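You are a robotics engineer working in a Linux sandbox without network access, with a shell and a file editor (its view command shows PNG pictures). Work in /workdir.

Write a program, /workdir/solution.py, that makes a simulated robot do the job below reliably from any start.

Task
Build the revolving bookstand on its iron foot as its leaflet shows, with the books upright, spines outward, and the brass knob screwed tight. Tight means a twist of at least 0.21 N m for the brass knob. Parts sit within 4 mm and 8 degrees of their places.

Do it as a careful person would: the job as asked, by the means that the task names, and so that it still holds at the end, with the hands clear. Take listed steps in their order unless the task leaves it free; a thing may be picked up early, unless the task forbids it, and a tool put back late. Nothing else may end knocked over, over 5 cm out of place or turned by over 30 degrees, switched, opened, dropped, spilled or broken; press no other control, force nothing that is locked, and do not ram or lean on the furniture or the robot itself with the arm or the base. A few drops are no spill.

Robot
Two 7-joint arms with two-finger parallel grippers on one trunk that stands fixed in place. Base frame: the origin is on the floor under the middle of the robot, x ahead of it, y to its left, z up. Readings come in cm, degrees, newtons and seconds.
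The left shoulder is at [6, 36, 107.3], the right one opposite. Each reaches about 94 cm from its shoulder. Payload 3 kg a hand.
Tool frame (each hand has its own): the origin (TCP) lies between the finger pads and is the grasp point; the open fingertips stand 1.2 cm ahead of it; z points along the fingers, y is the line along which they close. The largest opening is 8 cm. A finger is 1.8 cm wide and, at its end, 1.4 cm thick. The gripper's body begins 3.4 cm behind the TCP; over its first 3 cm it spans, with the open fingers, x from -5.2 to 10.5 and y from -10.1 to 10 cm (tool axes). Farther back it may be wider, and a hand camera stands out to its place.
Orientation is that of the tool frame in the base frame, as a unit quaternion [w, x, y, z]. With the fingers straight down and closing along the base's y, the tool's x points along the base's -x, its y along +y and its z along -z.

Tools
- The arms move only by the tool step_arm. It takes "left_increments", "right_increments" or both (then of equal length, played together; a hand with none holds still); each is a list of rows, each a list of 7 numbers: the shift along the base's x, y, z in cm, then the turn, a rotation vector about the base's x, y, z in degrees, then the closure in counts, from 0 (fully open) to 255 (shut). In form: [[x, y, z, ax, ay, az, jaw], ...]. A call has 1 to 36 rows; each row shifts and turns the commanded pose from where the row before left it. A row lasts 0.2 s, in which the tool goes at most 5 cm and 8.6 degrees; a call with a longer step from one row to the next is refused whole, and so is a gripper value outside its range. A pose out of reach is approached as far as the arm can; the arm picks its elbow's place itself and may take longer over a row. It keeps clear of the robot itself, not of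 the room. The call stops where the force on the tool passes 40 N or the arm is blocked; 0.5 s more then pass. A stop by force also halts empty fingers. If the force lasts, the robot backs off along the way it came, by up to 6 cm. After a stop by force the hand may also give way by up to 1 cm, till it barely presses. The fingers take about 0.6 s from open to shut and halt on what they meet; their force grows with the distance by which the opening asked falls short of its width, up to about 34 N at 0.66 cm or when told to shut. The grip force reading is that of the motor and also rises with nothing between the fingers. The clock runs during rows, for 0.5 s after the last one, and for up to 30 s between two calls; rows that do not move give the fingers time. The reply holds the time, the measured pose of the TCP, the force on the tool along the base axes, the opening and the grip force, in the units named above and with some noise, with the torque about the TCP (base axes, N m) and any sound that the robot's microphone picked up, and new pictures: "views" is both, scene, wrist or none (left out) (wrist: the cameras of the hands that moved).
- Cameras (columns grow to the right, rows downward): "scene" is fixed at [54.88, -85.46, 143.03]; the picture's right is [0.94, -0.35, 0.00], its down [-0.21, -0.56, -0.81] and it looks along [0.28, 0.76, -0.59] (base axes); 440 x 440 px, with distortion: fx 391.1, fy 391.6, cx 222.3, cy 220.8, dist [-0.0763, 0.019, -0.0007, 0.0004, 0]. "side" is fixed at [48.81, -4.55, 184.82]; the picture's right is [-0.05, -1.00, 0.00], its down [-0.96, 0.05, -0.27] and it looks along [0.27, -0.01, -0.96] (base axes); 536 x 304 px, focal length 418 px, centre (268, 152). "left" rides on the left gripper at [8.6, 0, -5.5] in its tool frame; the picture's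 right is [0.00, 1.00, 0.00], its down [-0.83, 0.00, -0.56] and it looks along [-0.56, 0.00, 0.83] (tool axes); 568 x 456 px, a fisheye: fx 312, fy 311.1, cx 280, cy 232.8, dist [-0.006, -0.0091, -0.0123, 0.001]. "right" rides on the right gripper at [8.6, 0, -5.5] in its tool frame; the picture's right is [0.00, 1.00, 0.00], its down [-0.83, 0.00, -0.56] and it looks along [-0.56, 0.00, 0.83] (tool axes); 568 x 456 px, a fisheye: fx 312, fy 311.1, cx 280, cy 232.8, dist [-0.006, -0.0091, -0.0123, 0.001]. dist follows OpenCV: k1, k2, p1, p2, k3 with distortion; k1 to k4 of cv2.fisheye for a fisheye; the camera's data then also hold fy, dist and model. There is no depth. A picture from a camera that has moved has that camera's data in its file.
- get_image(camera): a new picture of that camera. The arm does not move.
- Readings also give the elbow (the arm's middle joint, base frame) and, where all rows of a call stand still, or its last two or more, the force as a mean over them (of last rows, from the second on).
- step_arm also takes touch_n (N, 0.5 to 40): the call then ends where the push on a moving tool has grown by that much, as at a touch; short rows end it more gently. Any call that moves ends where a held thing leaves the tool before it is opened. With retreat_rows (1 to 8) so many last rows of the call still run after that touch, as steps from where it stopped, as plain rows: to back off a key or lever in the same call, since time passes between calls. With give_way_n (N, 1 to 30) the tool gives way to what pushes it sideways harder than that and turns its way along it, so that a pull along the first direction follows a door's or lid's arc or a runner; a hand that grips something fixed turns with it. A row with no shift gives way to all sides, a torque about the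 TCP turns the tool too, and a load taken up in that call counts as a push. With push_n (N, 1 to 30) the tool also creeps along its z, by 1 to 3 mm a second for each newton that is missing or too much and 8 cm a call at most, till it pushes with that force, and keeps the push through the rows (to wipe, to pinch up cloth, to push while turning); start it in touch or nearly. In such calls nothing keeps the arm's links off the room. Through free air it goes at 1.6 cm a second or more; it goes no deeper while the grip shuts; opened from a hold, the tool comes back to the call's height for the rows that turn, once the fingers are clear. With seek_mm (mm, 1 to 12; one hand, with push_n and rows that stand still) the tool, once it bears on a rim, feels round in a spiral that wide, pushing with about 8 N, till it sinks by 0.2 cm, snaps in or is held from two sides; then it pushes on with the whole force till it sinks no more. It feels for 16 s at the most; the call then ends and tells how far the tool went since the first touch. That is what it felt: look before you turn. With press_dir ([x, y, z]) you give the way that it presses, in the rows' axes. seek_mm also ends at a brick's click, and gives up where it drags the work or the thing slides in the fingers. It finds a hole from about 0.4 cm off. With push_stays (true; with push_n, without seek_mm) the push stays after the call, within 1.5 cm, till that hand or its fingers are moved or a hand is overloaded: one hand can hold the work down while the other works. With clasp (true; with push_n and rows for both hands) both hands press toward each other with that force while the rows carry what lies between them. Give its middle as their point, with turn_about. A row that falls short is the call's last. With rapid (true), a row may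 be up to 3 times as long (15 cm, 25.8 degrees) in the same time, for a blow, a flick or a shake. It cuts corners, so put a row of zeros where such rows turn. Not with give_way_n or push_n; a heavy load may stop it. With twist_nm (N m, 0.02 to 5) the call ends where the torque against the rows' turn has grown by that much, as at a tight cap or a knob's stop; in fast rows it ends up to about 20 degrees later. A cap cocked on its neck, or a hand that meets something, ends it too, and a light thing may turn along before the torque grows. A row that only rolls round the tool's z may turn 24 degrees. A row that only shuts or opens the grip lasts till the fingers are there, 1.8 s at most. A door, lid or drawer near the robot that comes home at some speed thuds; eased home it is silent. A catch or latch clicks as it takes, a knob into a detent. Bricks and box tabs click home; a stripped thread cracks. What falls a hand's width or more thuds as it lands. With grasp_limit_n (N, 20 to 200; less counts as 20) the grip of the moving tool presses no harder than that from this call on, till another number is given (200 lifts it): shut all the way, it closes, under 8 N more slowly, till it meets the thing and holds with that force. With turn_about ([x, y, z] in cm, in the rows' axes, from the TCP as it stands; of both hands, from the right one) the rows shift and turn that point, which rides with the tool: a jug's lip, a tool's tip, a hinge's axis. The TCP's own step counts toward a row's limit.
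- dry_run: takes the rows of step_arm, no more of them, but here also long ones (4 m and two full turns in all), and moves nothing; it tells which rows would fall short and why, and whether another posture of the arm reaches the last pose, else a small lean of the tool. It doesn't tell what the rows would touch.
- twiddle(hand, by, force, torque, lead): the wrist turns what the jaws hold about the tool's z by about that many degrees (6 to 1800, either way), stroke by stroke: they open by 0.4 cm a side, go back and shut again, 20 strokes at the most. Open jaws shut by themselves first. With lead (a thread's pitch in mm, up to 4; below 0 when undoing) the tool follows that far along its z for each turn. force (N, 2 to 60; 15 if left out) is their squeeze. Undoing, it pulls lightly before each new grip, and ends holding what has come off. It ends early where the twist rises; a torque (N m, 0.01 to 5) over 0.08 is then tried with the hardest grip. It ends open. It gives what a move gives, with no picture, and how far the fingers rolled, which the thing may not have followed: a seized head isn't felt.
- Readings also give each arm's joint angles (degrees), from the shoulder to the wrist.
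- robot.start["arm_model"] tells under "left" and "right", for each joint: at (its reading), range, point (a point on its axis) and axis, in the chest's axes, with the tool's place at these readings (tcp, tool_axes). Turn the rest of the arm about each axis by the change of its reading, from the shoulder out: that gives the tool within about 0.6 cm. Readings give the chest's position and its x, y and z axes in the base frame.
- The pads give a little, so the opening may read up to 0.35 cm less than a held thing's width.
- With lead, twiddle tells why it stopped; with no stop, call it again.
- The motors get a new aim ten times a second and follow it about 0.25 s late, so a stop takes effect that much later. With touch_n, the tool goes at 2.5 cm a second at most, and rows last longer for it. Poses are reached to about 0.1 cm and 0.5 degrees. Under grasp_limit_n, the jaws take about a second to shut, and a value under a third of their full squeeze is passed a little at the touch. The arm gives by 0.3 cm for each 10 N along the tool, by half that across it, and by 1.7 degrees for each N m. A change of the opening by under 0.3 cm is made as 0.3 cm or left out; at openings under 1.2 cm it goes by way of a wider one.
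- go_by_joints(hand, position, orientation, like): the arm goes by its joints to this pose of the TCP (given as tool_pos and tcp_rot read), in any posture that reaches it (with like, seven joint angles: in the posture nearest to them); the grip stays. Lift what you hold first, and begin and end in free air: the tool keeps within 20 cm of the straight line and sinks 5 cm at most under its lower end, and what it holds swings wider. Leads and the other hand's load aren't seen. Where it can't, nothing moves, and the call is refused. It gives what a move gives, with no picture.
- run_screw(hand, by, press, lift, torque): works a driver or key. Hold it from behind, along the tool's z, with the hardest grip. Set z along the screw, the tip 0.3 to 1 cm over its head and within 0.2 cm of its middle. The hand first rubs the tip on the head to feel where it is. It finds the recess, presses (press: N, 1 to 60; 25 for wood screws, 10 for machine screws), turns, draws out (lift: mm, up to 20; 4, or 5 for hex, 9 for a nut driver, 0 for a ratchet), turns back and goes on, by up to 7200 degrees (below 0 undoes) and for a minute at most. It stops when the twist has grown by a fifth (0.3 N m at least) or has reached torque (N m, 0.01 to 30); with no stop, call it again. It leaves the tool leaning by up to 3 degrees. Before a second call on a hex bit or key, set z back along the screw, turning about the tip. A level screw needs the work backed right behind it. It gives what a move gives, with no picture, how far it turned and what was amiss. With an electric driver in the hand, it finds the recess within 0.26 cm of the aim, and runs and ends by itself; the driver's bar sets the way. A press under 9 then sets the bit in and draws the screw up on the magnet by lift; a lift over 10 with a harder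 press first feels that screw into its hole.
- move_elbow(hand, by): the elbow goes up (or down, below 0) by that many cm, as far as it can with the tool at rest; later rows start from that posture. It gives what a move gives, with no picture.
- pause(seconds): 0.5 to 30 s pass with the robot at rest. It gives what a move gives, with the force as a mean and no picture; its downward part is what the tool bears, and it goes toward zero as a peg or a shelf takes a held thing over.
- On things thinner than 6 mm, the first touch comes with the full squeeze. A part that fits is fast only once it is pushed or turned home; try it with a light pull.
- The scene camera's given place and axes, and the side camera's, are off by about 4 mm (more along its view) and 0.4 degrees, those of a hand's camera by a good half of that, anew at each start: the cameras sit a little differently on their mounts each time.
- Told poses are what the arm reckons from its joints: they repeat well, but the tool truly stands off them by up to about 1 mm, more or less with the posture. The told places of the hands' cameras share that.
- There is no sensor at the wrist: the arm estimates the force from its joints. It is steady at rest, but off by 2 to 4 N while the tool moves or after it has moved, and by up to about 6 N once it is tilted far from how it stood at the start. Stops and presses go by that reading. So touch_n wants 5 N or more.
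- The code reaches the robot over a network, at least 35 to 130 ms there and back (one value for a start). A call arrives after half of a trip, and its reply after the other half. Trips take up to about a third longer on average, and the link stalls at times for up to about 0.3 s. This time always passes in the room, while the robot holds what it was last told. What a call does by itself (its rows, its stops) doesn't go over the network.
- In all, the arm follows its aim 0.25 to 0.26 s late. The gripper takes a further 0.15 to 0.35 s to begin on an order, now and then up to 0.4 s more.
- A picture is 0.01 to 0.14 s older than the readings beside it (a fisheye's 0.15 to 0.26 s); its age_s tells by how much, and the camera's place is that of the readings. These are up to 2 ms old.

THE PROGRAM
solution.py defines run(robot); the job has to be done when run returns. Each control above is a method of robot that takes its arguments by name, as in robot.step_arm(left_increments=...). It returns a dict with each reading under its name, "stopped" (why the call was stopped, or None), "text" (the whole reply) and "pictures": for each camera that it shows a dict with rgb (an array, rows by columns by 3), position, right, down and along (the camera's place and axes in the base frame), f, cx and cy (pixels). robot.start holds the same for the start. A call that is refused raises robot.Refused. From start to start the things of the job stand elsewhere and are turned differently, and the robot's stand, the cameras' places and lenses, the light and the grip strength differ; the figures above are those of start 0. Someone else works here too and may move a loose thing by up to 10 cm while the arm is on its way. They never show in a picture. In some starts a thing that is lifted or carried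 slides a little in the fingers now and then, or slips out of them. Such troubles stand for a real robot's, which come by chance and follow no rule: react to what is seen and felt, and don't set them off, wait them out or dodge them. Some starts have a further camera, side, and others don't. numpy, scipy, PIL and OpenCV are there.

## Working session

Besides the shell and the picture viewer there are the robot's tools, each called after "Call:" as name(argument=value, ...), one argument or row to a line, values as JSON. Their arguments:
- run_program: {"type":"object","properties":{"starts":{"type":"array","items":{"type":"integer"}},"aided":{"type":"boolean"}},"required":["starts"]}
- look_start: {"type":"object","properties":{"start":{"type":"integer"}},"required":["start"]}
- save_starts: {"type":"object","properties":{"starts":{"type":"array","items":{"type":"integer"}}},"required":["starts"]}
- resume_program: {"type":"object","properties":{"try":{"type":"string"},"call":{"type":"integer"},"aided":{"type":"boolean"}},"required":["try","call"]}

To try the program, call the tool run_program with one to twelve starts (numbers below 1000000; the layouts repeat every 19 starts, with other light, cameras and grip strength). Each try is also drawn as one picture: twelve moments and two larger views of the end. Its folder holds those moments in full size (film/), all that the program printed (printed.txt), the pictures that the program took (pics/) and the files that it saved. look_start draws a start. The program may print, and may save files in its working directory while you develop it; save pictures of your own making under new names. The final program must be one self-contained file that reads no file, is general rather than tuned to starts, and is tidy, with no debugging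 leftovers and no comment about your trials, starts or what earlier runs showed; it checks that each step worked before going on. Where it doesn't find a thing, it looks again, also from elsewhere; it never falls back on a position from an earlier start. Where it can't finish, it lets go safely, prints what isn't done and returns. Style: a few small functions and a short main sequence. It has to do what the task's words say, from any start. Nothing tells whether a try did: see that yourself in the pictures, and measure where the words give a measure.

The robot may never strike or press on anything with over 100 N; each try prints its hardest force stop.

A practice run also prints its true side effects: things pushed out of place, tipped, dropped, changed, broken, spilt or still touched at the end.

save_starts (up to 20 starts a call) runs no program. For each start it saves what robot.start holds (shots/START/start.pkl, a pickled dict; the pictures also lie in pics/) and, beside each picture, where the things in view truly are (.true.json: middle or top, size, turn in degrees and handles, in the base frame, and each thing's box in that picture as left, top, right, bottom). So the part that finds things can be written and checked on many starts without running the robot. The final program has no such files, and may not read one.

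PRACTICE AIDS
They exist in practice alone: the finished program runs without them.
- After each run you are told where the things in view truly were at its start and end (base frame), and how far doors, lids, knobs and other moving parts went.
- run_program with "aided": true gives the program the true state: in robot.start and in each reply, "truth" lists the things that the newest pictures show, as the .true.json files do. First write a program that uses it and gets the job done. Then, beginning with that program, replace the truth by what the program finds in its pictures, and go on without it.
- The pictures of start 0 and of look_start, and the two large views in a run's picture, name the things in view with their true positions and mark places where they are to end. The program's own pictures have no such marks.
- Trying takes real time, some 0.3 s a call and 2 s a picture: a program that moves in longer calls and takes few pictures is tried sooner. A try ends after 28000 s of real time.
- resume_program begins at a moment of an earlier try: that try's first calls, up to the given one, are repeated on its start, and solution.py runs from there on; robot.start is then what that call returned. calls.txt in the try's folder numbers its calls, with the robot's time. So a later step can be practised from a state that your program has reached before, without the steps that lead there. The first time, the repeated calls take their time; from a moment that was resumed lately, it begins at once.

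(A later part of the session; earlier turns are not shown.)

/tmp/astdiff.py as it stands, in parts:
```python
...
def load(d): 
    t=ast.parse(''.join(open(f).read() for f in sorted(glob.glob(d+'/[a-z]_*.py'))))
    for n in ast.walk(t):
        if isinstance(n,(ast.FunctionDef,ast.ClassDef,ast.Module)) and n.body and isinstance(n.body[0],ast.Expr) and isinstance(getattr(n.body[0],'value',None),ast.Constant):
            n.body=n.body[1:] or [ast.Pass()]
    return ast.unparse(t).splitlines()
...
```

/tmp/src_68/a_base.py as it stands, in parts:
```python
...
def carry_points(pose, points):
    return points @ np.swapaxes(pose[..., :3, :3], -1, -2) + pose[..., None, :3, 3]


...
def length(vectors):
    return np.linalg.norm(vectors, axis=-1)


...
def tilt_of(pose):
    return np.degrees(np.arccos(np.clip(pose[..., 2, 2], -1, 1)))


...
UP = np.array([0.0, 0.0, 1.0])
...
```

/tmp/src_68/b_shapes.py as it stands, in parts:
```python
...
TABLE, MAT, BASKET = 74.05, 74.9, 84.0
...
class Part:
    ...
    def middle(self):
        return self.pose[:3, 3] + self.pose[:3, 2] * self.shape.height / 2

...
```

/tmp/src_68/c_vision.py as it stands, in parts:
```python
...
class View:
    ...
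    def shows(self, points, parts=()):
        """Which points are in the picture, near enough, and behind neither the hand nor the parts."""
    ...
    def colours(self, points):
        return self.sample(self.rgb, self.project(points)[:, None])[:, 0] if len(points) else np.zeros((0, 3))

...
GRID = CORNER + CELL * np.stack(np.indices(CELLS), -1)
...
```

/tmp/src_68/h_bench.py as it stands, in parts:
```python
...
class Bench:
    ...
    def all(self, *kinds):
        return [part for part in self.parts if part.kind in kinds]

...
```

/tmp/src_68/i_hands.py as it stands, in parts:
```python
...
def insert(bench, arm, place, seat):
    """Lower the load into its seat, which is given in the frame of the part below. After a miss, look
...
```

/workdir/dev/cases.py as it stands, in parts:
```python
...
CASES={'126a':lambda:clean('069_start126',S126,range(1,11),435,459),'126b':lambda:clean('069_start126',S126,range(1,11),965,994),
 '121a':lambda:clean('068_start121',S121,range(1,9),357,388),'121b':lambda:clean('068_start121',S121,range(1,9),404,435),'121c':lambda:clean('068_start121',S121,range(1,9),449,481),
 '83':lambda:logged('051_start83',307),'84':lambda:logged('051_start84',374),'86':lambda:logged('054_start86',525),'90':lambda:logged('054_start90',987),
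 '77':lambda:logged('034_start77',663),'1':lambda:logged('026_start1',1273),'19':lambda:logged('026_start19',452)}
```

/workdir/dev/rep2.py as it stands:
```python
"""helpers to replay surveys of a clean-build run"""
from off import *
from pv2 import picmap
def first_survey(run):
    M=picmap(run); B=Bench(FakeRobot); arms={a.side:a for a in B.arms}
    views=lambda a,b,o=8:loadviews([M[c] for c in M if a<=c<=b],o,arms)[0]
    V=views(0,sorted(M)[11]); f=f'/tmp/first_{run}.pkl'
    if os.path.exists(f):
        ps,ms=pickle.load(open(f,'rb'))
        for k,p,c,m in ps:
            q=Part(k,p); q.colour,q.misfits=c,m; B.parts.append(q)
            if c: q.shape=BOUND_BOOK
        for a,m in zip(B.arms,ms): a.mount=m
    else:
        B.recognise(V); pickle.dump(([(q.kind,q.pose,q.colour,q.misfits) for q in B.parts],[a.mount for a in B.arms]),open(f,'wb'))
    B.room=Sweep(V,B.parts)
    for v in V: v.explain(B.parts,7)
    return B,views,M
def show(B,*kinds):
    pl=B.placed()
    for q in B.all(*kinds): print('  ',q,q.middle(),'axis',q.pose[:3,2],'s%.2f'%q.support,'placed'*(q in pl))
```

```bash
cd /workdir; ls /tmp/case_*; cat > /tmp/c3.py <<'E'
import sys; sys.path.insert(0,'/workdir/dev')
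from cases import *
def matlevel(v):
    spots = np.insert(GRID[40:140:5, 80:340:5], 2, MAT, axis=2).reshape(-1, 3)
    c = v.colours(spots[v.shows(spots)]); c=c[(c.max(1)>60)]
    if len(c)<20: return 150
    n=c/c.mean(1,keepdims=True); return np.median(c[n[:,2]>=np.median(n[:,2])].mean(1))
def feats(q,V,O):
    pts=carry_points(q.pose,np.linspace(1.2,9.8,10)[:,None]*UP); C=[]
    for v in V:
        s=v.shows(pts,O)
        if s.sum()<1: continue
        C.append(v.colours(pts[s])/v.white/matlevel(v))
    if not C: return 'unseen'
    C=np.vstack(C).clip(0.02); b=C.mean(1)
    return 'n%3d rel %s rg %.2f bg %.2f'%(len(C),np.percentile(b,[25,50,75,90]).round(2),np.median(np.log(C[:,0]/C[:,1])),np.median(np.log(C[:,2]/C[:,1])))
for name in sys.argv[1:]:
    B,V,A=CASES[name](); D=pickle.load(open(f'/tmp/case_{name}.pkl','rb'))
    P=[Part(k,p) for k,p,c,s in D['parts']]; O=[q for q in P if q.kind!='post']; out=[name+'  logged: '+' '.join(str(q.middle().round(1)) for q in (A.all('post') if A else []) if tilt_of(q.pose)>20)+' mat '+str([int(matlevel(v)) for v in V])]
    seen=[]
    for pose,s in [(p,s) for k,p,c,s in D['parts'] if k=='post' and tilt_of(p)>20]+[c[:2] for c in D['cands'] if c[1]>.28]:
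        q=Part('post',pose)
        if any(length(q.middle()-m)<3 for m in seen) or len(seen)>5: continue
        seen.append(q.middle()); out.append('   %-20s t%3.0f s%.2f %s'%(q.middle().round(1),tilt_of(pose),s,feats(q,V,O)))
    print('\n'.join(out),flush=True)
E
(OMP_NUM_THREADS=1 python3 /tmp/c3.py 126a 126b 121a 121b 121c > /tmp/o1 2>&1 &  OMP_NUM_THREADS=1 python3 /tmp/c3.py 83 84 86 90 > /tmp/o2 2>&1; wait); cat /tmp/o1 /tmp/o2 | cut -c1-170
```

```text
/tmp/case_1.pkl
/tmp/case_121a.pkl
/tmp/case_121b.pkl
/tmp/case_121c.pkl
/tmp/case_126a.pkl
/tmp/case_126b.pkl
/tmp/case_19.pkl
/tmp/case_77.pkl
/tmp/case_83.pkl
/tmp/case_84.pkl
/tmp/case_86.pkl
/tmp/case_90.pkl
126a  logged:  mat [180, 158, 173, 167, 178, 169, 167, 169, 152, 167, 171, 156]
   [75.2 -2.  75.4]     t 90 s0.45 n 46 rel [0.18 0.26 0.29 0.44] rg 0.18 bg -0.18
   [62.5 13.8 75.4]     t 91 s0.44 n 59 rel [0.33 0.66 0.7  0.74] rg 0.09 bg -0.25
   [72.9 -4.5 75. ]     t 81 s0.42 n 33 rel [0.21 0.25 0.31 0.35] rg 0.17 bg -0.20
   [82.8  5.  75.2]     t 90 s0.37 n 81 rel [0.79 0.9  0.95 1.03] rg 0.06 bg -0.18
   [72.8 -4.5 79.7]     t  2 s0.36 n  4 rel [0.11 0.2  0.28 0.29] rg 0.35 bg -0.44
   [70.6 -6.7 79.6]     t  0 s0.30 n  2 rel [0.13 0.14 0.15 0.16] rg 0.31 bg -0.46
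126b  logged:  mat [166, 183, 185, 160, 175, 163, 162, 157, 155, 162, 159, 156]
   [75.7 -1.7 75. ]     t 83 s0.51 n 33 rel [0.2  0.23 0.27 0.31] rg 0.18 bg -0.20
   [62.5 13.7 75.3]     t 91 s0.43 n 58 rel [0.32 0.65 0.69 0.74] rg 0.10 bg -0.25
   [61.5  4.3 74.7]     t 94 s0.49 n  4 rel [0.08 0.12 0.15 0.15] rg 0.20 bg -0.27
   [81.5 33.2 75.8]     t 94 s0.48 unseen
   [72.5 -4.7 75.4]     t 88 s0.38 n 49 rel [0.19 0.23 0.28 0.31] rg 0.18 bg -0.18
   [72.2 -4.9 79.6]     t  3 s0.38 n  5 rel [0.12 0.25 0.3  0.35] rg 0.31 bg -0.27
121a  logged:  mat [166, 166, 158, 173, 176, 184, 172, 163, 172, 178, 178, 175]
   [ 78.3 -20.1  75.7]  t 93 s0.47 n 92 rel [0.88 0.99 1.05 1.11] rg 0.04 bg -0.11
   [73.3  1.2 74.6]     t 92 s0.41 unseen
   [77.4 28.5 76. ]     t 83 s0.36 n 30 rel [0.42 0.62 0.67 0.69] rg 0.16 bg -0.27
121b  logged:  mat [163, 179, 164, 174, 176, 172, 156, 165, 170, 172, 190, 190]
   [ 85.9 -12.8  75. ]  t 84 s0.46 n 50 rel [0.95 1.   1.07 1.1 ] rg 0.03 bg -0.09
   [74.   0.5 75. ]     t 80 s0.43 n  8 rel [0.12 0.14 0.19 0.25] rg 0.28 bg -0.30
121c  logged:  mat [171, 172, 169, 170, 179, 180, 161, 158, 154, 170, 203, 177]
   [ 85.5 -12.7  75.4]  t 90 s0.47 n 75 rel [0.95 1.01 1.05 1.1 ] rg 0.03 bg -0.09
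   [73.2  1.1 74.4]     t 91 s0.46 unseen
83  logged: [ 80.8 -36.   76.4] mat [232, 238, 214, 218, 242, 235, 217, 215, 197, 221, 219, 218]
   [ 80.8 -36.   76.4]  t 91 s0.50 n 71 rel [0.83 0.86 0.95 0.98] rg 0.06 bg -0.12
   [75.5 -2.4 74.9]     t 82 s0.72 n 10 rel [0.15 0.15 0.21 0.27] rg 0.61 bg -0.72
   [ 73.4 -42.   80.1]  t  0 s0.60 n 53 rel [0.31 0.36 0.52 0.66] rg 0.25 bg -0.39
   [58.8 -0.8 74.6]     t 88 s0.45 n  3 rel [0.8  0.85 0.91 0.95] rg -0.04 bg 0.00
   [74.8  2.2 74.7]     t 90 s0.40 unseen
   [67.1 -9.8 74.4]     t 91 s0.31 unseen
84  logged: [ 69.8 -10.7  75.6] mat [208, 197, 201, 186, 182, 174, 204, 192, 178, 176, 181, 180]
   [ 69.8 -10.7  75.6]  t 91 s0.66 n 60 rel [0.3  0.72 0.85 0.9 ] rg 0.09 bg -0.24
   [ 71.7 -23.4  79.6]  t  9 s0.61 n 95 rel [0.37 0.43 0.54 0.61] rg 0.11 bg -0.26
   [61.1 -5.2 74.7]     t 90 s0.40 unseen
86  logged: [ 75.  -29.2  76.5] mat [186, 172, 164, 168, 180, 198, 184, 168, 168, 179, 173, 175]
   [77.1 -2.6 75.9]     t 71 s0.46 n 43 rel [0.26 0.41 0.47 0.66] rg 0.20 bg -0.18
   [ 75.  -29.2  76.5]  t 90 s0.47 n 88 rel [0.85 0.97 1.   1.05] rg 0.03 bg -0.11
90  logged: [81.  14.4 75.6] [70.7 12.9 75.6] mat [141, 138, 145, 155, 153, 148, 145, 147, 124, 127, 156, 163]
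   [81.  14.4 75.6]     t 89 s0.44 n 88 rel [0.8  0.89 0.96 0.98] rg 0.07 bg -0.16
   [70.7 12.9 75.6]     t 91 s0.45 n 70 rel [0.63 0.88 0.99 1.01] rg 0.05 bg -0.12
   [ 71.4 -11.1  82. ]  t  0 s0.52 n 79 rel [0.41 0.47 0.55 0.83] rg 0.15 bg -0.37
   [60.1 -4.4 82. ]     t  0 s0.49 n 47 rel [0.26 0.32 0.42 0.86] rg 0.17 bg -0.35
   [77.4 -2.2 74.7]     t 90 s0.40 unseen
   [77.3 28.5 76. ]     t 83 s0.39 n 24 rel [0.41 0.56 0.67 0.7 ] rg 0.17 bg -0.24
```

```bash
cd /workdir; cat src/e_books.py; grep -n "white" src/*; cat dev/rep2.py | head -60
```

```text
# ---------------------------------------------------------------- telling books apart

COVER = patch([-1.6, -0.8, 0, 0.8, 1.6], 1.5, [1.2, 1.8, 4.0, 6.1, 6.6])
SPINE = patch(2.75, [-0.7, 0.7], np.linspace(1.2, 6.6, 8))
TITLE = np.r_[patch(np.linspace(-1.2, 1.2, 9), 1.5, 5.1), patch([-0.1, 0, 0.1], 1.5, [2.75, 2.9, 3.05])]

# Logarithms of red over green, blue over green and brightness: the cloths in the leaflet's order, then paper.
COLOURS = ["red", "blue", "yellow", "green"]
TINTS = np.array([(0.8, 0, 3.7), (-0.18, 0.48, 3.85), (0.22, -0.95, 4.1), (-0.25, -0.24, 3.65), (0.04, -0.07, 4.55)])


def bound_book():
    """A book's shape in full, its spine facing along x: covers, the paper between them, and bands on the spine."""
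    x, y, z = np.eye(3)
    quarter = np.array([((-2.72, 1.49, 3.78), (2.72, 1.49, 3.78), y, z),
                        ((-2.52, 1.31, 3.78), (2.43, 1.31, 3.78), z, z),
                        ((2.72, 1.49, 0), (2.72, 1.49, 3.78), x, y), ((-2.72, 1.49, 0), (-2.72, 1.49, 3.78), -x, y),
                        ((-2.52, 1.31, 0), (-2.52, 1.31, 3.66), -x, -x), ((-2.52, 0, 3.66), (-2.52, 1.31, 3.66), -x, z),
                        ((2.72, 0, 3.78), (2.72, 1.49, 3.78), x, z), ((2.43, 0, 3.76), (2.43, 1.31, 3.76), z, z),
                        ((2.72, 0, 3.24), (2.72, 1.4, 3.24), x, x), ((2.72, 0, 2.77), (2.72, 1.4, 2.77), x, x)])
    lines = np.vstack([quarter * (1, side, end) for side in (1, -1) for end in (1, -1)])
    lines[:, :2, 2] += 3.8
    shape = slab(5.45, 2.95, 7.6, lines, True)
    shape.cores[0, 1] -= (0.25, 0.05, 0.15)
    return shape


BOUND_BOOK = bound_book()


def sightings(views, scene, pose, points, axis):
    """For each view of a face: how good the view is, and the white-balanced colours (NaN where hidden)."""
    points = carry_points(pose, points)
    for view in views:
        sight = view.eye - points.mean(0)
        facing = unit(sight) @ pose[:3, axis]
        shown = view.shows(points, scene) if facing > 0.15 else np.zeros(1)
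        if shown.mean() > 0.3:
            yield (shown.mean() * (25 * facing / length(sight)) ** 2,
                   np.where(shown[:, None], view.colours(points) / view.white, np.nan))


def tint_misfits(views, scene, pose, points, axis):
    """How far a face is from each of the tints."""
    misfits = np.zeros(len(TINTS))
    for weight, colours in sightings(views, scene, pose, points, axis):
        red, green, blue = np.log(np.nanmedian(colours, 0).clip(0) + 8)
        misfits += weight * length((TINTS - [red - green, blue - green, (red + green + blue) / 3]) * [1, 0.8, 0.5])
    return misfits


def title_misfit(views, scene, pose):
    """Below 0 if there is print where this pose puts the title, above 0 if the cover is plain there."""
    misfit = 0.0
    for weight, colours in sightings(views, scene, pose, np.r_[TITLE, TITLE + 0.75 * UP, TITLE - 0.75 * UP], 1):
        ink, above, below = colours[:, :2].mean(1).reshape(3, -1)
        contrast = ((2 * ink - above - below) / (above + below + 20))[~np.isnan(ink + above + below)]
        if len(contrast) > 4:
            misfit += weight * (0.04 - min(abs(contrast.mean()), 0.12))
    return misfit


def read_book(book, views, scene):
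    """Add what the views tell of colour, spine and head; then flip the pose so that x points to
    the spine and z to the head."""
    poses = book.pose @ book.shape.flips
    backs = np.array([tint_misfits(views, scene, pose, SPINE, 0) for pose in poses[:2]])
    covers = sum(tint_misfits(views, scene, pose, COVER, 1) for pose in poses[:2])
    titles = np.array([title_misfit(views, scene, pose) for pose in poses])
    book.misfits += np.tile(covers[:4] + backs[:, :4] + backs[::-1, 4:], (2, 1)) + titles[:, None]
    best = np.argmin(book.misfits.min(1) - 0.008 * poses[:, 2, 2])
    book.pose, book.misfits, book.shape = poses[best], book.misfits[np.arange(4) ^ best], BOUND_BOOK


def name_colours(books):
    """There are two books of each colour."""
    for index, slot in zip(*optimize.linear_sum_assignment(np.repeat([book.misfits[0] for book in books], 2, 1))):
        books[index].colour = COLOURS[slot // 2]
src/c_vision.py:83:    def white(self):
src/e_books.py:34:    """For each view of a face: how good the view is, and the white-balanced colours (NaN where hidden)."""
src/e_books.py:42:                   np.where(shown[:, None], view.colours(points) / view.white, np.nan))
"""helpers to replay surveys of a clean-build run"""
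from off import *
from pv2 import picmap
def first_survey(run):
    M=picmap(run); B=Bench(FakeRobot); arms={a.side:a for a in B.arms}
    views=lambda a,b,o=8:loadviews([M[c] for c in M if a<=c<=b],o,arms)[0]
    V=views(0,sorted(M)[11]); f=f'/tmp/first_{run}.pkl'
    if os.path.exists(f):
        ps,ms=pickle.load(open(f,'rb'))
        for k,p,c,m in ps:
            q=Part(k,p); q.colour,q.misfits=c,m; B.parts.append(q)
            if c: q.shape=BOUND_BOOK
        for a,m in zip(B.arms,ms): a.mount=m
    else:
        B.recognise(V); pickle.dump(([(q.kind,q.pose,q.colour,q.misfits) for q in B.parts],[a.mount for a in B.arms]),open(f,'wb'))
    B.room=Sweep(V,B.parts)
    for v in V: v.explain(B.parts,7)
    return B,views,M
def show(B,*kinds):
    pl=B.placed()
    for q in B.all(*kinds): print('  ',q,q.middle(),'axis',q.pose[:3,2],'s%.2f'%q.support,'placed'*(q in pl))
```

```bash
cd /workdir; cat src/g_plan.py; cat runs/069_start126/printed.txt | cut -c1-200
```

```text
# ---------------------------------------------------------------- planning

# A way to hold a part: the point between the pads, whether they close along its x rather than its y, its
# width there, the hand's leans relative to it, what speaks against it, and whether it serves to put the part
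# in its place. The fingers may also come down at a slant to the part, which swings about the pivot as they shut.
Hold = collections.namedtuple("Hold", "point crosswise width leans cost final slants pivot", defaults=(False, (0,), 0))
SLIGHT, ANY = range(-30, 31, 15), range(-180, 180, 15)
HOLDS = {
    "foot": [Hold((0, 0, 3.7), False, 1.2, SLIGHT, 0, True)],
    "shelf": [Hold((0, 0, 11.55), False, 1.76, SLIGHT, 0, True), Hold((0, 0, 8.5), False, 3, ANY, 3)],
    "top": [Hold((0, 0, 2.4), False, 4, SLIGHT, 0, True)],
    "knob": [Hold((0, 0, 1.35), False, 3, [0], 0, True), Hold((0, 0, 1.1), False, 3, ANY, 1)],
    "divider": [Hold((0, 0, 9.4), False, 0.8, SLIGHT, 0, True, (0, -6.5, 6.5))]
    + [Hold((x, 0, z), not x, 0.8 if x else 5.6, ANY, 1) for x in (0, 2.2) for z in (4.75, 8.6)],
    "post": [Hold((0, 0, 9), False, 1.2, ANY, 0, True)]
    + [Hold((0, 0, z), False, 1.2, ANY, (12 - z) / 4, z > 7, (0, -22, 22, -45, 45), z) for z in (7.8, 6.4, 4.8, 2)],
    "book": [Hold((2.45, 0, 7), False, 3, [0], 0, True), Hold((0, 0, 6.4), False, 3, SLIGHT, 0.5)]
    + [Hold((x, 0, z), not x, 3 if x else 5.5, ANY, 1) for x in (-1.7, 0, 1.7) for z in (1.1, 3.8, 6.5)],
}
GAP, TIPS, LIFT, BACKED = 1.3, 0.6, 2.1, shift(z=-3.5)
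Grasps = collections.namedtuple("Grasps", "poses widths approaches spreads costs final")
Goal = collections.namedtuple("Goal", "poses entry relief costs place barred", defaults=(0, None, ()))
Plan = collections.namedtuple("Plan", "cost part arm grasp width approach spread pose goal")
Drag = collections.namedtuple("Drag", "part arm touch poses")


@functools.cache
def hand_cloud(opening):
    boxes = hand_boxes(opening)
    spacings = [0.9, 1, 0.9, 2, 2] + [0.6] * 6
    return np.float32(np.vstack([box_points(*box, spacing) for box, spacing in zip(boxes, spacings)]))


@functools.cache
def grasps_of(kind):
    """The hand's poses in the part's frame."""
    shape, found = SHAPES[kind], []
    for hold in HOLDS[kind]:
        yaws = (0, 180) if kind == "book" or hold.point[0] > 0 else (0,)
        for yaw, lean, slant in itertools.product(yaws, hold.leans, hold.slants):
            grasp = hand_pose(*hold.point, yaw + 90 * hold.crosswise, lean)
            approach = shift(z=hold.pivot) @ turn(x=slant) @ shift(z=-hold.pivot) @ grasp
            spread = round(hold.width + 2 * abs(approach[1, 3]) + abs(slant) / 14, 1)
            if not inside(carry_points(inverse(grasp), shape.sparse), hand_boxes(hold.width + GAP)[:5], 0.3).any():
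                found.append((grasp, hold.width, approach, spread, hold.cost + spread - hold.width, hold.final))
    return Grasps(*map(np.array, zip(*found)))


@functools.lru_cache(100)
def heights_of(shape, pose):
    """The height of the bench with this one shape on it."""
    points = carry_points(np.reshape(pose, (4, 4)), shape.cloud)
    heights = np.float32(np.where(GRID[..., 0] > TABLE_BACK, BASKET, TABLE))
    np.maximum.at(heights, cells_of(points), np.float32(points[:, 2]))
    return heights


def disc(radius):
    return cv2.getStructuringElement(cv2.MORPH_ELLIPSE, (2 * round(radius / CELL) + 1,) * 2)


class Relief:
    """The height of the bench and of all that is on it, widened by a margin."""

    def __init__(self, parts, margin):
        parts = [*parts, Part("table", np.eye(4))]
        heights = np.max([heights_of(part.shape, tuple(part.pose.flat)) for part in parts], 0)
        self.widened = functools.cache(lambda extra: cv2.dilate(heights, disc(margin + extra)))
        self.heights = self.widened(0)

    def clearance(self, poses, cloud, extra=0):
        gaps, heights = [np.zeros(0)], self.widened(extra)
        for first in range(0, len(poses), 100):
            points = carry_points(np.float32(poses[first:first + 100]), cloud)
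            gaps.append((points[..., 2] - heights[cells_of(points)]).min(1))
        return np.concatenate(gaps)

    def under_wrist(self, arm, hands):
        points = arm.wrist_points(hands)
        return (points[..., 2] - self.widened(3.5)[cells_of(points)]).min(-1)


def lifts(hands, width, relief):
    """How far the hands, open round a part of that width, have to be raised to clear the relief."""
    return np.maximum(0.13 - relief.clearance(hands, hand_cloud(width + GAP)), 0)


def rate(arms, goal, grasps, wanted):
    """For each arm, pose of the goal and wanted grasp, how awkward that is (inf: impossible)."""
    hands = goal.poses[:, None] @ grasps.poses
    lean, skew = 180 - tilt_of(hands), np.abs(hands[..., 2, 1])
    costs = grasps.costs + lean / 15 + 8 * skew
    fine = (lean < 62) & (skew < np.where(np.isclose(grasps.approaches[:, 2, 1], 0), 0.55, 0.15)) & wanted
    if goal.place:
        fine &= grasps.final
    if goal.entry[:2].any():
        outward = unit(hands[..., :2, 0]) @ unit(goal.entry[:2])
        fine, costs = fine & (outward > 0.3), costs + 3 * (1 - outward)
    reached = np.array([fine & (arm not in goal.barred) for arm in arms])
    for arm, these in zip(arms, reached):
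        for before, after in ((np.eye(4), np.eye(4)), (np.eye(4), BACKED), (shift(*goal.entry), np.eye(4))):
            these[these] = arm.reaches(before @ hands[these] @ after)
        these[these] = goal.relief.under_wrist(arm, hands[these]) > 0
    for width in set(grasps.widths):
        these = reached.any(0) & (grasps.widths == width)
        lift = lifts(hands[these], width, goal.relief)
        reserve = 0.05 if goal.place else np.abs(hands[these][:, 2, :3]) @ (0.9, 0, 1.22) - 0.2
        costs[these] += np.where(lift <= reserve, 1.5 * lift, np.inf)
        these &= np.isfinite(costs)
        costs[these] += 3 * (goal.relief.clearance(hands[these], hand_cloud(width + GAP)[::4], 1) < -3)
        if goal.entry[:2].any():
            room = goal.relief.clearance(shift(*goal.entry) @ hands[these], hand_cloud(width))
            costs[these] += np.where(room > 0.5, 0, np.inf)
    costs = np.where(reached, costs, np.inf)
    for arm, its_costs, these in zip(arms, costs, np.isfinite(costs)):
        its_costs[these] += arm.strain(hands[these])
    return costs


def options(arms, kind, goal, grasps, wanted=True):
    """Rates the goal's poses with each of the part's symmetries. Returns the best costs and their symmetries."""
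    poses = goal.poses[:, None] @ symmetries(kind)
    costs = rate(arms, goal._replace(poses=poses.reshape(-1, 4, 4)), grasps, wanted)
    costs = costs.reshape(len(arms), *poses.shape[:2], len(grasps.poses))
    return costs.min(2) + np.reshape(goal.costs, (-1, 1)), costs.argmin(2)


def ways_to_take(arms, kind, poses, relief, wanted=True):
    grasps = grasps_of(kind)
    approaches = grasps._replace(poses=grasps.approaches, widths=grasps.spreads)
    return options(arms, kind, Goal(poses, UP, relief), approaches, wanted)


def plan_move(arms, part, relief, goals, stations, luck):
    """The first hop of the cheapest way to bring the part to one of the goals, if need be by
    putting it down at stations and taking it anew. luck varies the choice."""
    grasps = grasps_of(part.kind)
    taking, first_variants = ways_to_take(arms, part.kind, part.pose[None], relief)
    wanted = np.isfinite(taking).any((0, 1))
    targets = [(goal, pose) for goal in goals + stations for pose in goal.poses]
    count = sum(len(goal.poses) for goal in goals)
    if not wanted.any() or not count:
        return None
    wanted |= bool(stations) & (grasps.spreads == grasps.widths)
    rated = [options(arms, part.kind, goal, grasps, wanted) for goal in goals + stations]
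    leaving, variants = map(np.hstack, zip(*rated))
    costs = leaving.copy()
    costs[:, count:] = np.inf
    for _ in range(3):
        onward = (leaving[:, count:] + costs.min(1, keepdims=True)).min((0, 2), keepdims=True)
        costs[:, count:] = leaving[:, count:] + onward + 10
    costs += taking + luck(taking.shape) + luck((len(targets), 1))
    if not np.isfinite(costs).any():
        return None
    arm, target, grasp = np.unravel_index(costs.argmin(), costs.shape)
    (goal, pose), turns = targets[target], symmetries(part.kind)
    part.pose = part.pose @ turns[first_variants[arm, 0, grasp]]
    pose = pose @ turns[variants[arm, target, grasp]]
    return Plan(costs.min(), part, arms[arm], *(column[grasp] for column in grasps[:4]), pose, goal)


def touches(part, relief):
    """Poses of the shut hand with its tips on top of the part and all else clear; central and upright ones first."""
    own, middle = Relief([part], CELL), part.middle()
    inner = np.maximum(np.abs(part.shape.inner) - (0.8, 0.8, 0), 0) * np.sign(part.shape.inner)
    spots = carry_points(part.pose, inner)[:, :2]
    spots = spots[np.unique(np.round((spots - middle[:2]) / 1.3), axis=0, return_index=True)[1]]
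    hands = np.array([hand_pose(0, 0, 0, yaw, lean) for yaw in range(0, 360, 15)
                      for lean in (0, -10, 10, -20, 20, -30, 30, -45, 45)])
    hands[:, :3, 3] = -1.22 * hands[:, :3, 2] + 0.9 * np.sign(hands[:, 2:3, 0].round(2)) * hands[:, :3, 0]
    hands = np.vstack([shift(*spot, own.heights[cells_of(spot)]) @ hands for spot in spots])
    hands = hands[relief.clearance(hands, hand_cloud(TIPS)) > 0.3]
    hands = hands[own.clearance(hands, hand_cloud(TIPS)) > -0.25]
    return hands[np.argsort(length(hands[:, :2, 3] - middle[:2]) - tilt_of(hands) / 20)]


def ways_out(arms, part, relief, floor, luck):
    """Paths that take the part, clear of the floor's relief, to where it is easier to take; the best first."""
    ways = [sign * unit(part.pose[:2, 2]) for sign in (1, -1)] if part.kind == "post" else ROUND[::2]
    yaws = (0, -45, 45) if part.shape.period else (0,)
    moves = [(way * span, yaw) for way in ways for span in (3, 6, 9, 13) for yaw in yaws]
    centred, shares = shift(*-part.middle()) @ part.pose, np.linspace(0, 1, 11)
    paths = np.array([[shift(*part.middle()) @ shift(*share * move) @ turn(z=share ** 2 * yaw) @ centred
                       for share in shares] for move, yaw in moves])
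    gaps = floor.clearance(paths.reshape(-1, 4, 4), part.shape.sparse).reshape(len(paths), -1)
    ends = np.r_[part.pose[None], paths[:, -1]]
    middles = (ends @ shift(z=part.shape.height / 2))[:, :3, 3]
    clear = (gaps[:, 1:].min(1) > min(gaps[0, 0], 0) - 0.1) & (gaps[:, 4:].min(1) > -0.2)
    free = np.r_[True, clear & (middles[1:, 0] > min(61, middles[0, 0]))]
    room = CELL * ndimage.distance_transform_edt(relief.heights < MAT + 4)[cells_of(middles)]
    worth = 0.2 * np.minimum(room, 11) - 0.3 * np.maximum(middles[:, 0] - 78, 0) - 0.06 * length(middles - middles[0])
    worth[~free] = -np.inf
    costs = ways_to_take(arms, part.kind, ends[free], relief)[0]
    in_the_open = relief.clearance(ends[free], part.shape.sparse) > -0.2
    worth[free] += np.log1p(200 * np.exp(-costs / 2).sum((0, 2))) * in_the_open
    worth = worth[1:] - worth[0] + 0.2 * luck(len(paths))
    return paths[np.argsort(-worth)[:np.sum(worth > 0.2)]]


def plan_drag(arms, part, relief, paths, luck):
    """A way to slide the part along one of the paths, under the fingertips."""
    hands = touches(part, relief)
    for path in paths:
        for arm in sorted(arms, key=lambda arm: -arm.sign * part.middle()[1]):
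            fine = inverse(part.pose) @ hands
            for pose in path[::-1]:
                fine = fine[arm.reaches(pose @ fine) & (relief.under_wrist(arm, pose @ fine) > 0)]
                fine = fine[relief.clearance(pose @ fine, hand_cloud(TIPS)) > 0.3]
            if len(fine):
                return Drag(part, arm, fine[min(int(luck(1)[0]), len(fine) - 1)], inverse(part.pose) @ path)
    return None


def heights_over(arm, poses, cloud, relief):
    """A path's heights: one hump that clears the relief, with ramps to either side."""
    gaps = np.minimum(relief.clearance(poses, cloud), relief.under_wrist(arm, poses))
    needs = ndimage.maximum_filter1d(poses[:, 2, 3] - gaps + LIFT, 5, mode="nearest")
    needs[[0, -1]] = np.maximum(needs, poses[:, 2, 3])[[0, -1]]
    hump = np.minimum(np.maximum.accumulate(needs), np.maximum.accumulate(needs[::-1])[::-1])
    return (hump - 2 * np.abs(np.subtract(*np.indices((len(hump),) * 2)))).max(1)


def risk_of(middles):
    """How bad a fall anywhere along this path would be: the worse the higher, and the nearer the table's edge."""
    x, _, z = middles.T
    return np.sum((z - z.min() + 3) * (0.04 + 0.4 * np.exp((55 - x) / 3.5))) + 0.2 * z.max()


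def plan_route(arm, end, relief):
    """Poses that take the hand and its load from above where they are to above end."""
    start, cloud = arm.aim, hand_cloud(round(arm.opening, 1))
    straight = arm.between(start, end, 1)
    middle, routes = straight[(len(straight) - 1) // 2], []
    vias = [hand_pose(*middle[:3, 3], yaw_of(middle @ FINGERS_DOWN) + more) for more in (0, -30, 30)]
    if arm.load:
        cloud = np.float32(np.r_[cloud, carry_points(arm.hold, arm.load.shape.sparse)])
        vias += [shift(*(start - end)[:2, 3] * share + (x, y)) @ middle
                 for share in (-0.3, 0, 0.3) for x in range(-12, 13, 4) for y in (-8, 0, 8)]
    for path in [[start, end]] + [[start, via, end] for via in vias]:
        legs = [arm.between(one, other, 1.2) for one, other in zip(path, path[1:])]
        poses = arm.drawn_in(np.vstack([start[None], *legs]))
        heights = heights_over(arm, poses, cloud, relief)
        poses[:, 2, 3] = heights if arm.load else np.maximum(heights, poses[:, 2, 3])
        cost = 0.1 * len(poses) + 0.5 * len(path) + 10 * np.sqrt(np.sum(~arm.reaches(poses, -0.5)))
        if arm.load:
            cost += risk_of((poses @ inverse(arm.pose) @ shift(*arm.load.middle()))[:, :3, 3])
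        routes.append((cost, poses))
    poses = arm.drawn_in(min(routes, key=lambda route: route[0])[1])
    return poses[0], np.r_[poses[2:-1:2 if arm.load else 3], poses[-1:]]
the red book isn't where it was expected
no way to take the post to its place
no way to take the post to its place
no way to take the post to its place
no way to take the post to its place
no way to take the post to its place
no way to take the post to its place
no way to take the post to its place
no way to take the post to its place
Not in place: post, post, red book, red book, green book, green book, yellow book, yellow book, top, knob
```

```bash
cd /workdir; ls dev
```

```text
P_left.pkl
P_right.pkl
_a.py
_b.py
_e.py
ba.py
ba0.py
build.sh
cam.py
cases.py
ck.py
dr.py
drop.py
drops
dv.py
e1.py
e2.py
e3.py
e4.py
e5.py
e6.py
e7.py
e8.py
e9.py
endck.py
fallen.pkl
fin.py
fk.py
fk2.py
fk3.py
fl.py
jt.py
k1.py
k2.py
k3.py
kall.sh
kin.py
kl.sh
kn.py
kv.py
kview.py
lay
lc.sh
lg.sh
lint.py
log.py
m1.py
m2.py
m3.py
m4.py
m5.py
m6.py
m7.py
meas.py
mkset.py
mont.py
mv.py
off.py
old_turn
p1.py
phys.py
pics.py
pr.py
pt.py
pt2.py
pv.py
pv2.py
rall.sh
rec.py
recs.py
rep.py
rep2.py
res.py
resurvey.py
rs.py
rs1.py
s1.py
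s2.py
sl.py
sl2.py
sl3.py
sl4.py
slides.py
solution_68.py
st.py
sub.py
t1.py
t10.py
t11.py
t12.py
t2.py
t20.py
t21.py
t22.py
t2b.py
t3.py
t4.py
t5.py
t6.py
t7.py
t8.py
t9.py
tp.py
tq.py
tr.py
watch.py
why.py
why2.py
why3.py
wt.py
x1.py
x1a.py
x1b.py
x2.py
x2b.py
x3.py
x4.py
x5.py
x5lib.py
x6.py
x7.py
x8.py
x9.py
xlib.py
xv.sh
```

```bash
cd /workdir; ls keep | tr '\n' ' '; ls runs/069_start126; sed -n 275,325p runs/069_start126/calls.txt | cut -c1-220
```

```text
023_start19 026_start1 026_start19 027_start19 028_start19 033_start19 034_start77 034_start78 034_start79 034_start80 042_start77 045_start77 050_start77 050_start78 050_start79 050_start80 051_start78 051_start80 051_start81 051_start82 051_start83 051_start84 052_start77 054_start85 054_start86 054_start87 054_start88 054_start89 054_start90 055_start90 055_start91 055_start92 055_start93 055_start94 055_start95 056_start100 056_start101 056_start102 056_start103 056_start104 056_start105 056_start96 056_start97 056_start98 056_start99 058_start100 058_start101 058_start103 058_start106 058_start99 064_start103 065_start107 065_start108 065_start109 065_start110 065_start111 066_start112 066_start113 066_start114 066_start115 066_start116 067_start113 068_start117 068_start118 068_start119 068_start120 068_start121 069_start122 069_start123 069_start124 069_start125 069_start126 calls.txt
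film
film.png
pics
printed.txt
solution.py
275 539.2 s get_image
276 540.6 s step_arm
277 542.0 s step_arm
278 542.1 s get_image
279 543.7 s step_arm
280 548.8 s step_arm
281 549.8 s step_arm
282 549.9 s get_image
283 552.7 s step_arm
284 554.1 s step_arm
285 554.2 s get_image
286 555.9 s step_arm
287 556.0 s get_image
288 563.4 s step_arm
289 564.7 s step_arm
290 564.8 s get_image
291 566.4 s step_arm
292 566.5 s get_image
293 567.8 s step_arm
294 568.8 s step_arm
295 569.7 s step_arm
296 570.8 s step_arm
297 572.5 s step_arm
298 572.6 s get_image
299 574.1 s step_arm
300 575.5 s step_arm
301 575.6 s get_image
302 577.0 s step_arm
303 583.2 s step_arm
304 584.2 s step_arm
305 584.3 s get_image
306 587.2 s step_arm
307 588.6 s step_arm
308 588.7 s get_image
309 590.3 s step_arm
310 590.4 s get_image
311 598.8 s step_arm
312 601.4 s step_arm
313 602.8 s step_arm
314 602.9 s get_image
315 604.5 s step_arm
316 604.6 s get_image
317 605.9 s step_arm
318 606.9 s step_arm
319 607.9 s step_arm
320 608.9 s step_arm
321 610.7 s step_arm
322 610.8 s get_image
323 612.3 s step_arm
324 613.7 s step_arm
325 613.8 s get_image
```

```bash
cd /workdir; cat dev/log.py | head -70; cat dev/t5.py | head -60; head -30 dev/st.py; ls keep/066_start112
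```

```text
# ======== DEV LOGGING ========
import pickle as _pk, traceback as _tb, time as _time, sys as _sys
np.set_printoptions(precision=2, suppress=True, linewidth=200)
_L = open("log.txt", "w"); _S = {"t": 0, "call": 0, "pic": 0, "depth": 0, "bench": None, "snaps": [], "truth": []}
def _log(*a):
    _L.write("%4.0f c%d %s%s\n" % (_S["t"], _S["call"], " " * _S["depth"], " ".join(map(str, a)))); _L.flush()
def _pp(p):
    return "[%.2f %.2f %.2f y%.1f t%.1f]" % (*p[:3, 3], yaw_of(p) if p[2, 2] > -.5 else yaw_of(p @ FINGERS_DOWN), min(tilt_of(p), 180 - tilt_of(p)))
def _snap(tag, view=None):
    b = _S["bench"]
    _S["snaps"].append(dict(tag=tag, call=_S["call"], pic=_S["pic"], t=_S["t"], parts=[(q.kind, q.pose, q.colour, q.support, q.misfits.copy()) for q in b.parts], truth=_S["truth"],
        arms={a.side: dict(mount=a.mount, pose=a.pose, opening=a.opening, hold=a.hold, load=b.parts.index(a.load) if a.load in b.parts else None) for a in b.arms}))
class _Robot:
    def __init__(s, r):
        s.r, s.Refused, s.start = r, r.Refused, dict(r.start)
        if "_ARM_MODEL" in globals(): s.start.setdefault("arm_model", _ARM_MODEL)
    def __getattr__(s, name):
        def call(**k):
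            rep = getattr(s.r, name)(**k); _S["call"] += 1
            if _S["call"] > globals().get("_MAX_CALLS", 1500): raise _Stop()
            _S["t"] = rep.get("time", _S["t"]) or _S["t"]
            if rep.get("truth"):
                _S["truth"] = rep["truth"]; _S.setdefault("truths", []).append((_S["call"], rep["truth"]))
            if name == "get_image":
                _S["pic"] += 1; _S.setdefault("pics", []).append(dict(call=_S["call"], side=k["camera"], hand={a.side: (a.pose, a.opening) for a in _S["bench"].arms}[k["camera"]]))
            elif name == "step_arm":
                side = "left" if "left_increments" in k else "right"
                heard = [l for l in rep["text"].split("\n") if "heard" in l]
                heard += [l[l.index("row"):] for l in rep["text"].split("\n") if "out of reach" in l]
                J = rep[side + "_joint angles"]; _S.setdefault("joints", []).append((_S["call"], side, J, rep[side + "_tool_pos"]))
                if rep["stopped"] or heard or _S.get("verbose"): _log("  *", side[0], len(k[side + "_increments"]), (rep["stopped"] or "").split("; the commanded")[0].replace("the force on the tool changed by as much as was asked","TOUCH").replace("stopped in ",""), *heard, rep[side + "_tool_pos"], "F", rep[side + "_ft_force"], "o", rep[side + "_opening"])
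            else:
                (name == "go_by_joints" and not rep["stopped"] and not _S.setdefault("joints", []).append((_S["call"], k["hand"], rep[k["hand"] + "_joint angles"], rep[k["hand"] + "_tool_pos"]))) or _log("  *", name, k, rep["stopped"], [l for l in rep["text"].split("\n") if "heard" in l or "roll" in l])
            return rep
        return call
def _wrap(owner, name, before=None, after=None):
    f = getattr(owner, name) if owner else globals()[name]
    def g(*a, **k):
        if before: _log(name, before(*a, **k))
        _S["depth"] += 1
        try: r = f(*a, **k)
        except Trouble as e:
            if before and not getattr(e, "logged", 0): e.logged = 1; _log("!!", name, e)
            raise
        finally: _S["depth"] -= 1
        if after: _log(" ->", name, after(r, *a, **k)); _snap(name)
        return r
    setattr(owner, name, g) if owner else globals().__setitem__(name, g)
def _truth(q, back=0):
    T = _S["truth"] + [x for c, t in _S.get("truths", []) if back and c > _S["call"] - back for x in t]
    c = [x for x in T if q.kind in x["name"]]
    if not c: return ""
    x = min(c, key=lambda x: length(q.middle() - x["centre"])); d = q.middle() - x["centre"]
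    return "T%s" % d if length(d) < 3 else ""
def _desc(q, back=0): return "%s %s s%.2f/%.0f %s" % (q, _pp(q.pose), q.support, q.seen, _truth(q, back))
def _hold(arm):
    if not arm.load: return ""
    return "dhold %s" % np.round(np.r_[(arm.hold - _S["hold0"])[:3, 3], step_between(_S["hold0"], arm.hold)[3:]], 2)
def _rel(bench, arm, base):
    places = [p for p in PLACES if p.kind == arm.load.kind]
    r = min((inverse(base.pose @ p.pose) @ arm.load.pose for p in places), key=lambda r: length(r[:2, 3]))
    return "rel %s" % _pp(r)
def _pick_after(r, bench, plan):
    _S["hold0"] = plan.arm.hold
    return "%s o%.2f %s" % (r, plan.arm.opening, _pp(plan.arm.pose))
_wrap(None, "follow", lambda b, p: "%s %s %s cost %.1f %s -> %s" % (p.arm.side, p.part, "PLACE" if p.goal.place else "ASIDE", p.cost, _pp(p.part.pose), _pp(p.pose)))
_wrap(None, "drag", lambda b, p: "DRAG %s %s %s -> %s touch %s" % (p.arm.side, p.part, _pp(p.part.pose), _pp(p.part.pose @ p.poses[-1]), _pp(p.part.pose @ p.touch)))
_wrap(None, "pick", lambda b, p: "w%.1f s%.1f g%s" % (p.width, p.spread, p.grasp[:3, 3]), _pick_after)
_MAX_TROUBLES = 14
_MAX_CALLS = 2000
"""attempt heights per part: st.py RUN"""
import sys,glob,re
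for d in sorted(glob.glob(f'/workdir/keep/{sys.argv[1]}*')):
    out=[]
    for l in open(d+'/log.txt'):
        m=re.search(r'follow (\w)\w+ (?:(\w)\w+ )?(\w+) (PLACE|ASIDE)',l)
        if m: out.append(' '+m[1].upper()+(m[2].upper() if m[2] else m[3][:2])+('~' if m[4]=='ASIDE' else ''))
        m=re.search(r'height_over ([-.\d]+)',l)
        if m and float(m[1])>.29: out.append('(%.1f)'%float(m[1]))
        if 'TOUCH' in l and out and re.match(r' [LR][RGBY]',[o for o in out if o[0]==' '][-1]): out.append('!')
        if 'MISSED' in l: out.append('<%s missed %s>'%(l.split()[1],l.split('MISSED')[1].split('[')[0].strip()))
        if 'DRAG' in l: out.append(' DRAG')
        if 'TROUBLE' in l: out.append('<%s %s>'%(l.split()[1],l.split('TROUBLE')[1].strip()[:46]))
        if 'heard' in l: out.append('<%s %s>'%(l.split()[1],l.split('heard:')[1].split('[')[0].strip()))
        m=re.search(r'recognise (\d+) views',l)
        if m: out.append(' v'+m[1])
        if 'END' in l or 'Error' in l: out.append(' '+l.strip())
    print(d.split('/')[-1][4:],''.join(out)[:1400])
calls.txt
film
film.png
log.txt
pics
printed.txt
solution.py
state.pkl
```

```bash
cd /workdir; sed -n 325,365p runs/069_start126/calls.txt | awk '{printf "%s:%s:%s  ",$1,$2,substr($4,1,1)}'; echo; cat dev/pv2.py; grep -n "insert" keep/066_start112/printed.txt | head -20 | cut -c1-200
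```

```text
325:613.8:g  326:615.1:s  327:619.1:s  328:620.1:s  329:620.2:g  330:623.1:s  331:624.5:s  332:624.5:g  333:626.2:s  334:626.3:g  335:632.0:s  336:633.3:s  337:633.4:g  338:635.1:s  339:635.2:g  340:636.5:s  341:637.5:s  342:638.5:s  343:639.5:s  344:641.1:s  345:641.2:g  346:643.4:s  347:643.5:g  348:644.9:s  349:645.9:s  350:647.7:s  351:647.8:g  352:649.0:s  353:650.5:s  354:650.5:g  355:652.4:s  356:659.1:s  357:660.1:s  358:660.1:g  359:663.0:s  360:664.9:s  361:665.0:g  362:666.6:s  363:666.7:g  364:675.0:s  365:676.2:s  
"""pv2.py run call... : the program's pictures by call number (clean build)"""
import cv2,numpy as np,glob,sys,json
def picmap(run):
    d=glob.glob(f'/workdir/keep/{run}*')[0]
    files=[f for f in sorted(glob.glob(d+'/pics/*.png'),key=lambda f:int(f.split('/')[-1].split('_')[0])) if '/000_' not in f]
    calls=[int(l.split()[0]) for l in open(d+'/calls.txt') if 'get_image' in l]
    assert len(files)==len(calls),(len(files),len(calls))
    return dict(zip(calls,files))
if __name__=='__main__':
    M=picmap(sys.argv[1]); ims=[]
    for c in map(int,sys.argv[2:]):
        c=min(M,key=lambda k:abs(k-c)); im=(255*(cv2.imread(M[c])[20:420,60:510]/255.)**.7).astype(np.uint8); cv2.putText(im,str(c),(5,20),0,.6,(0,0,255),2); ims.append(im)
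        print(c,json.load(open(M[c][:-3]+'json'))['position'])
    ims+=[0*ims[0]]*(-len(ims)%3)
    cv2.imwrite('/workdir/v/a.png',np.vstack([np.hstack(ims[i:i+3]) for i in range(0,len(ims),3)]))
```

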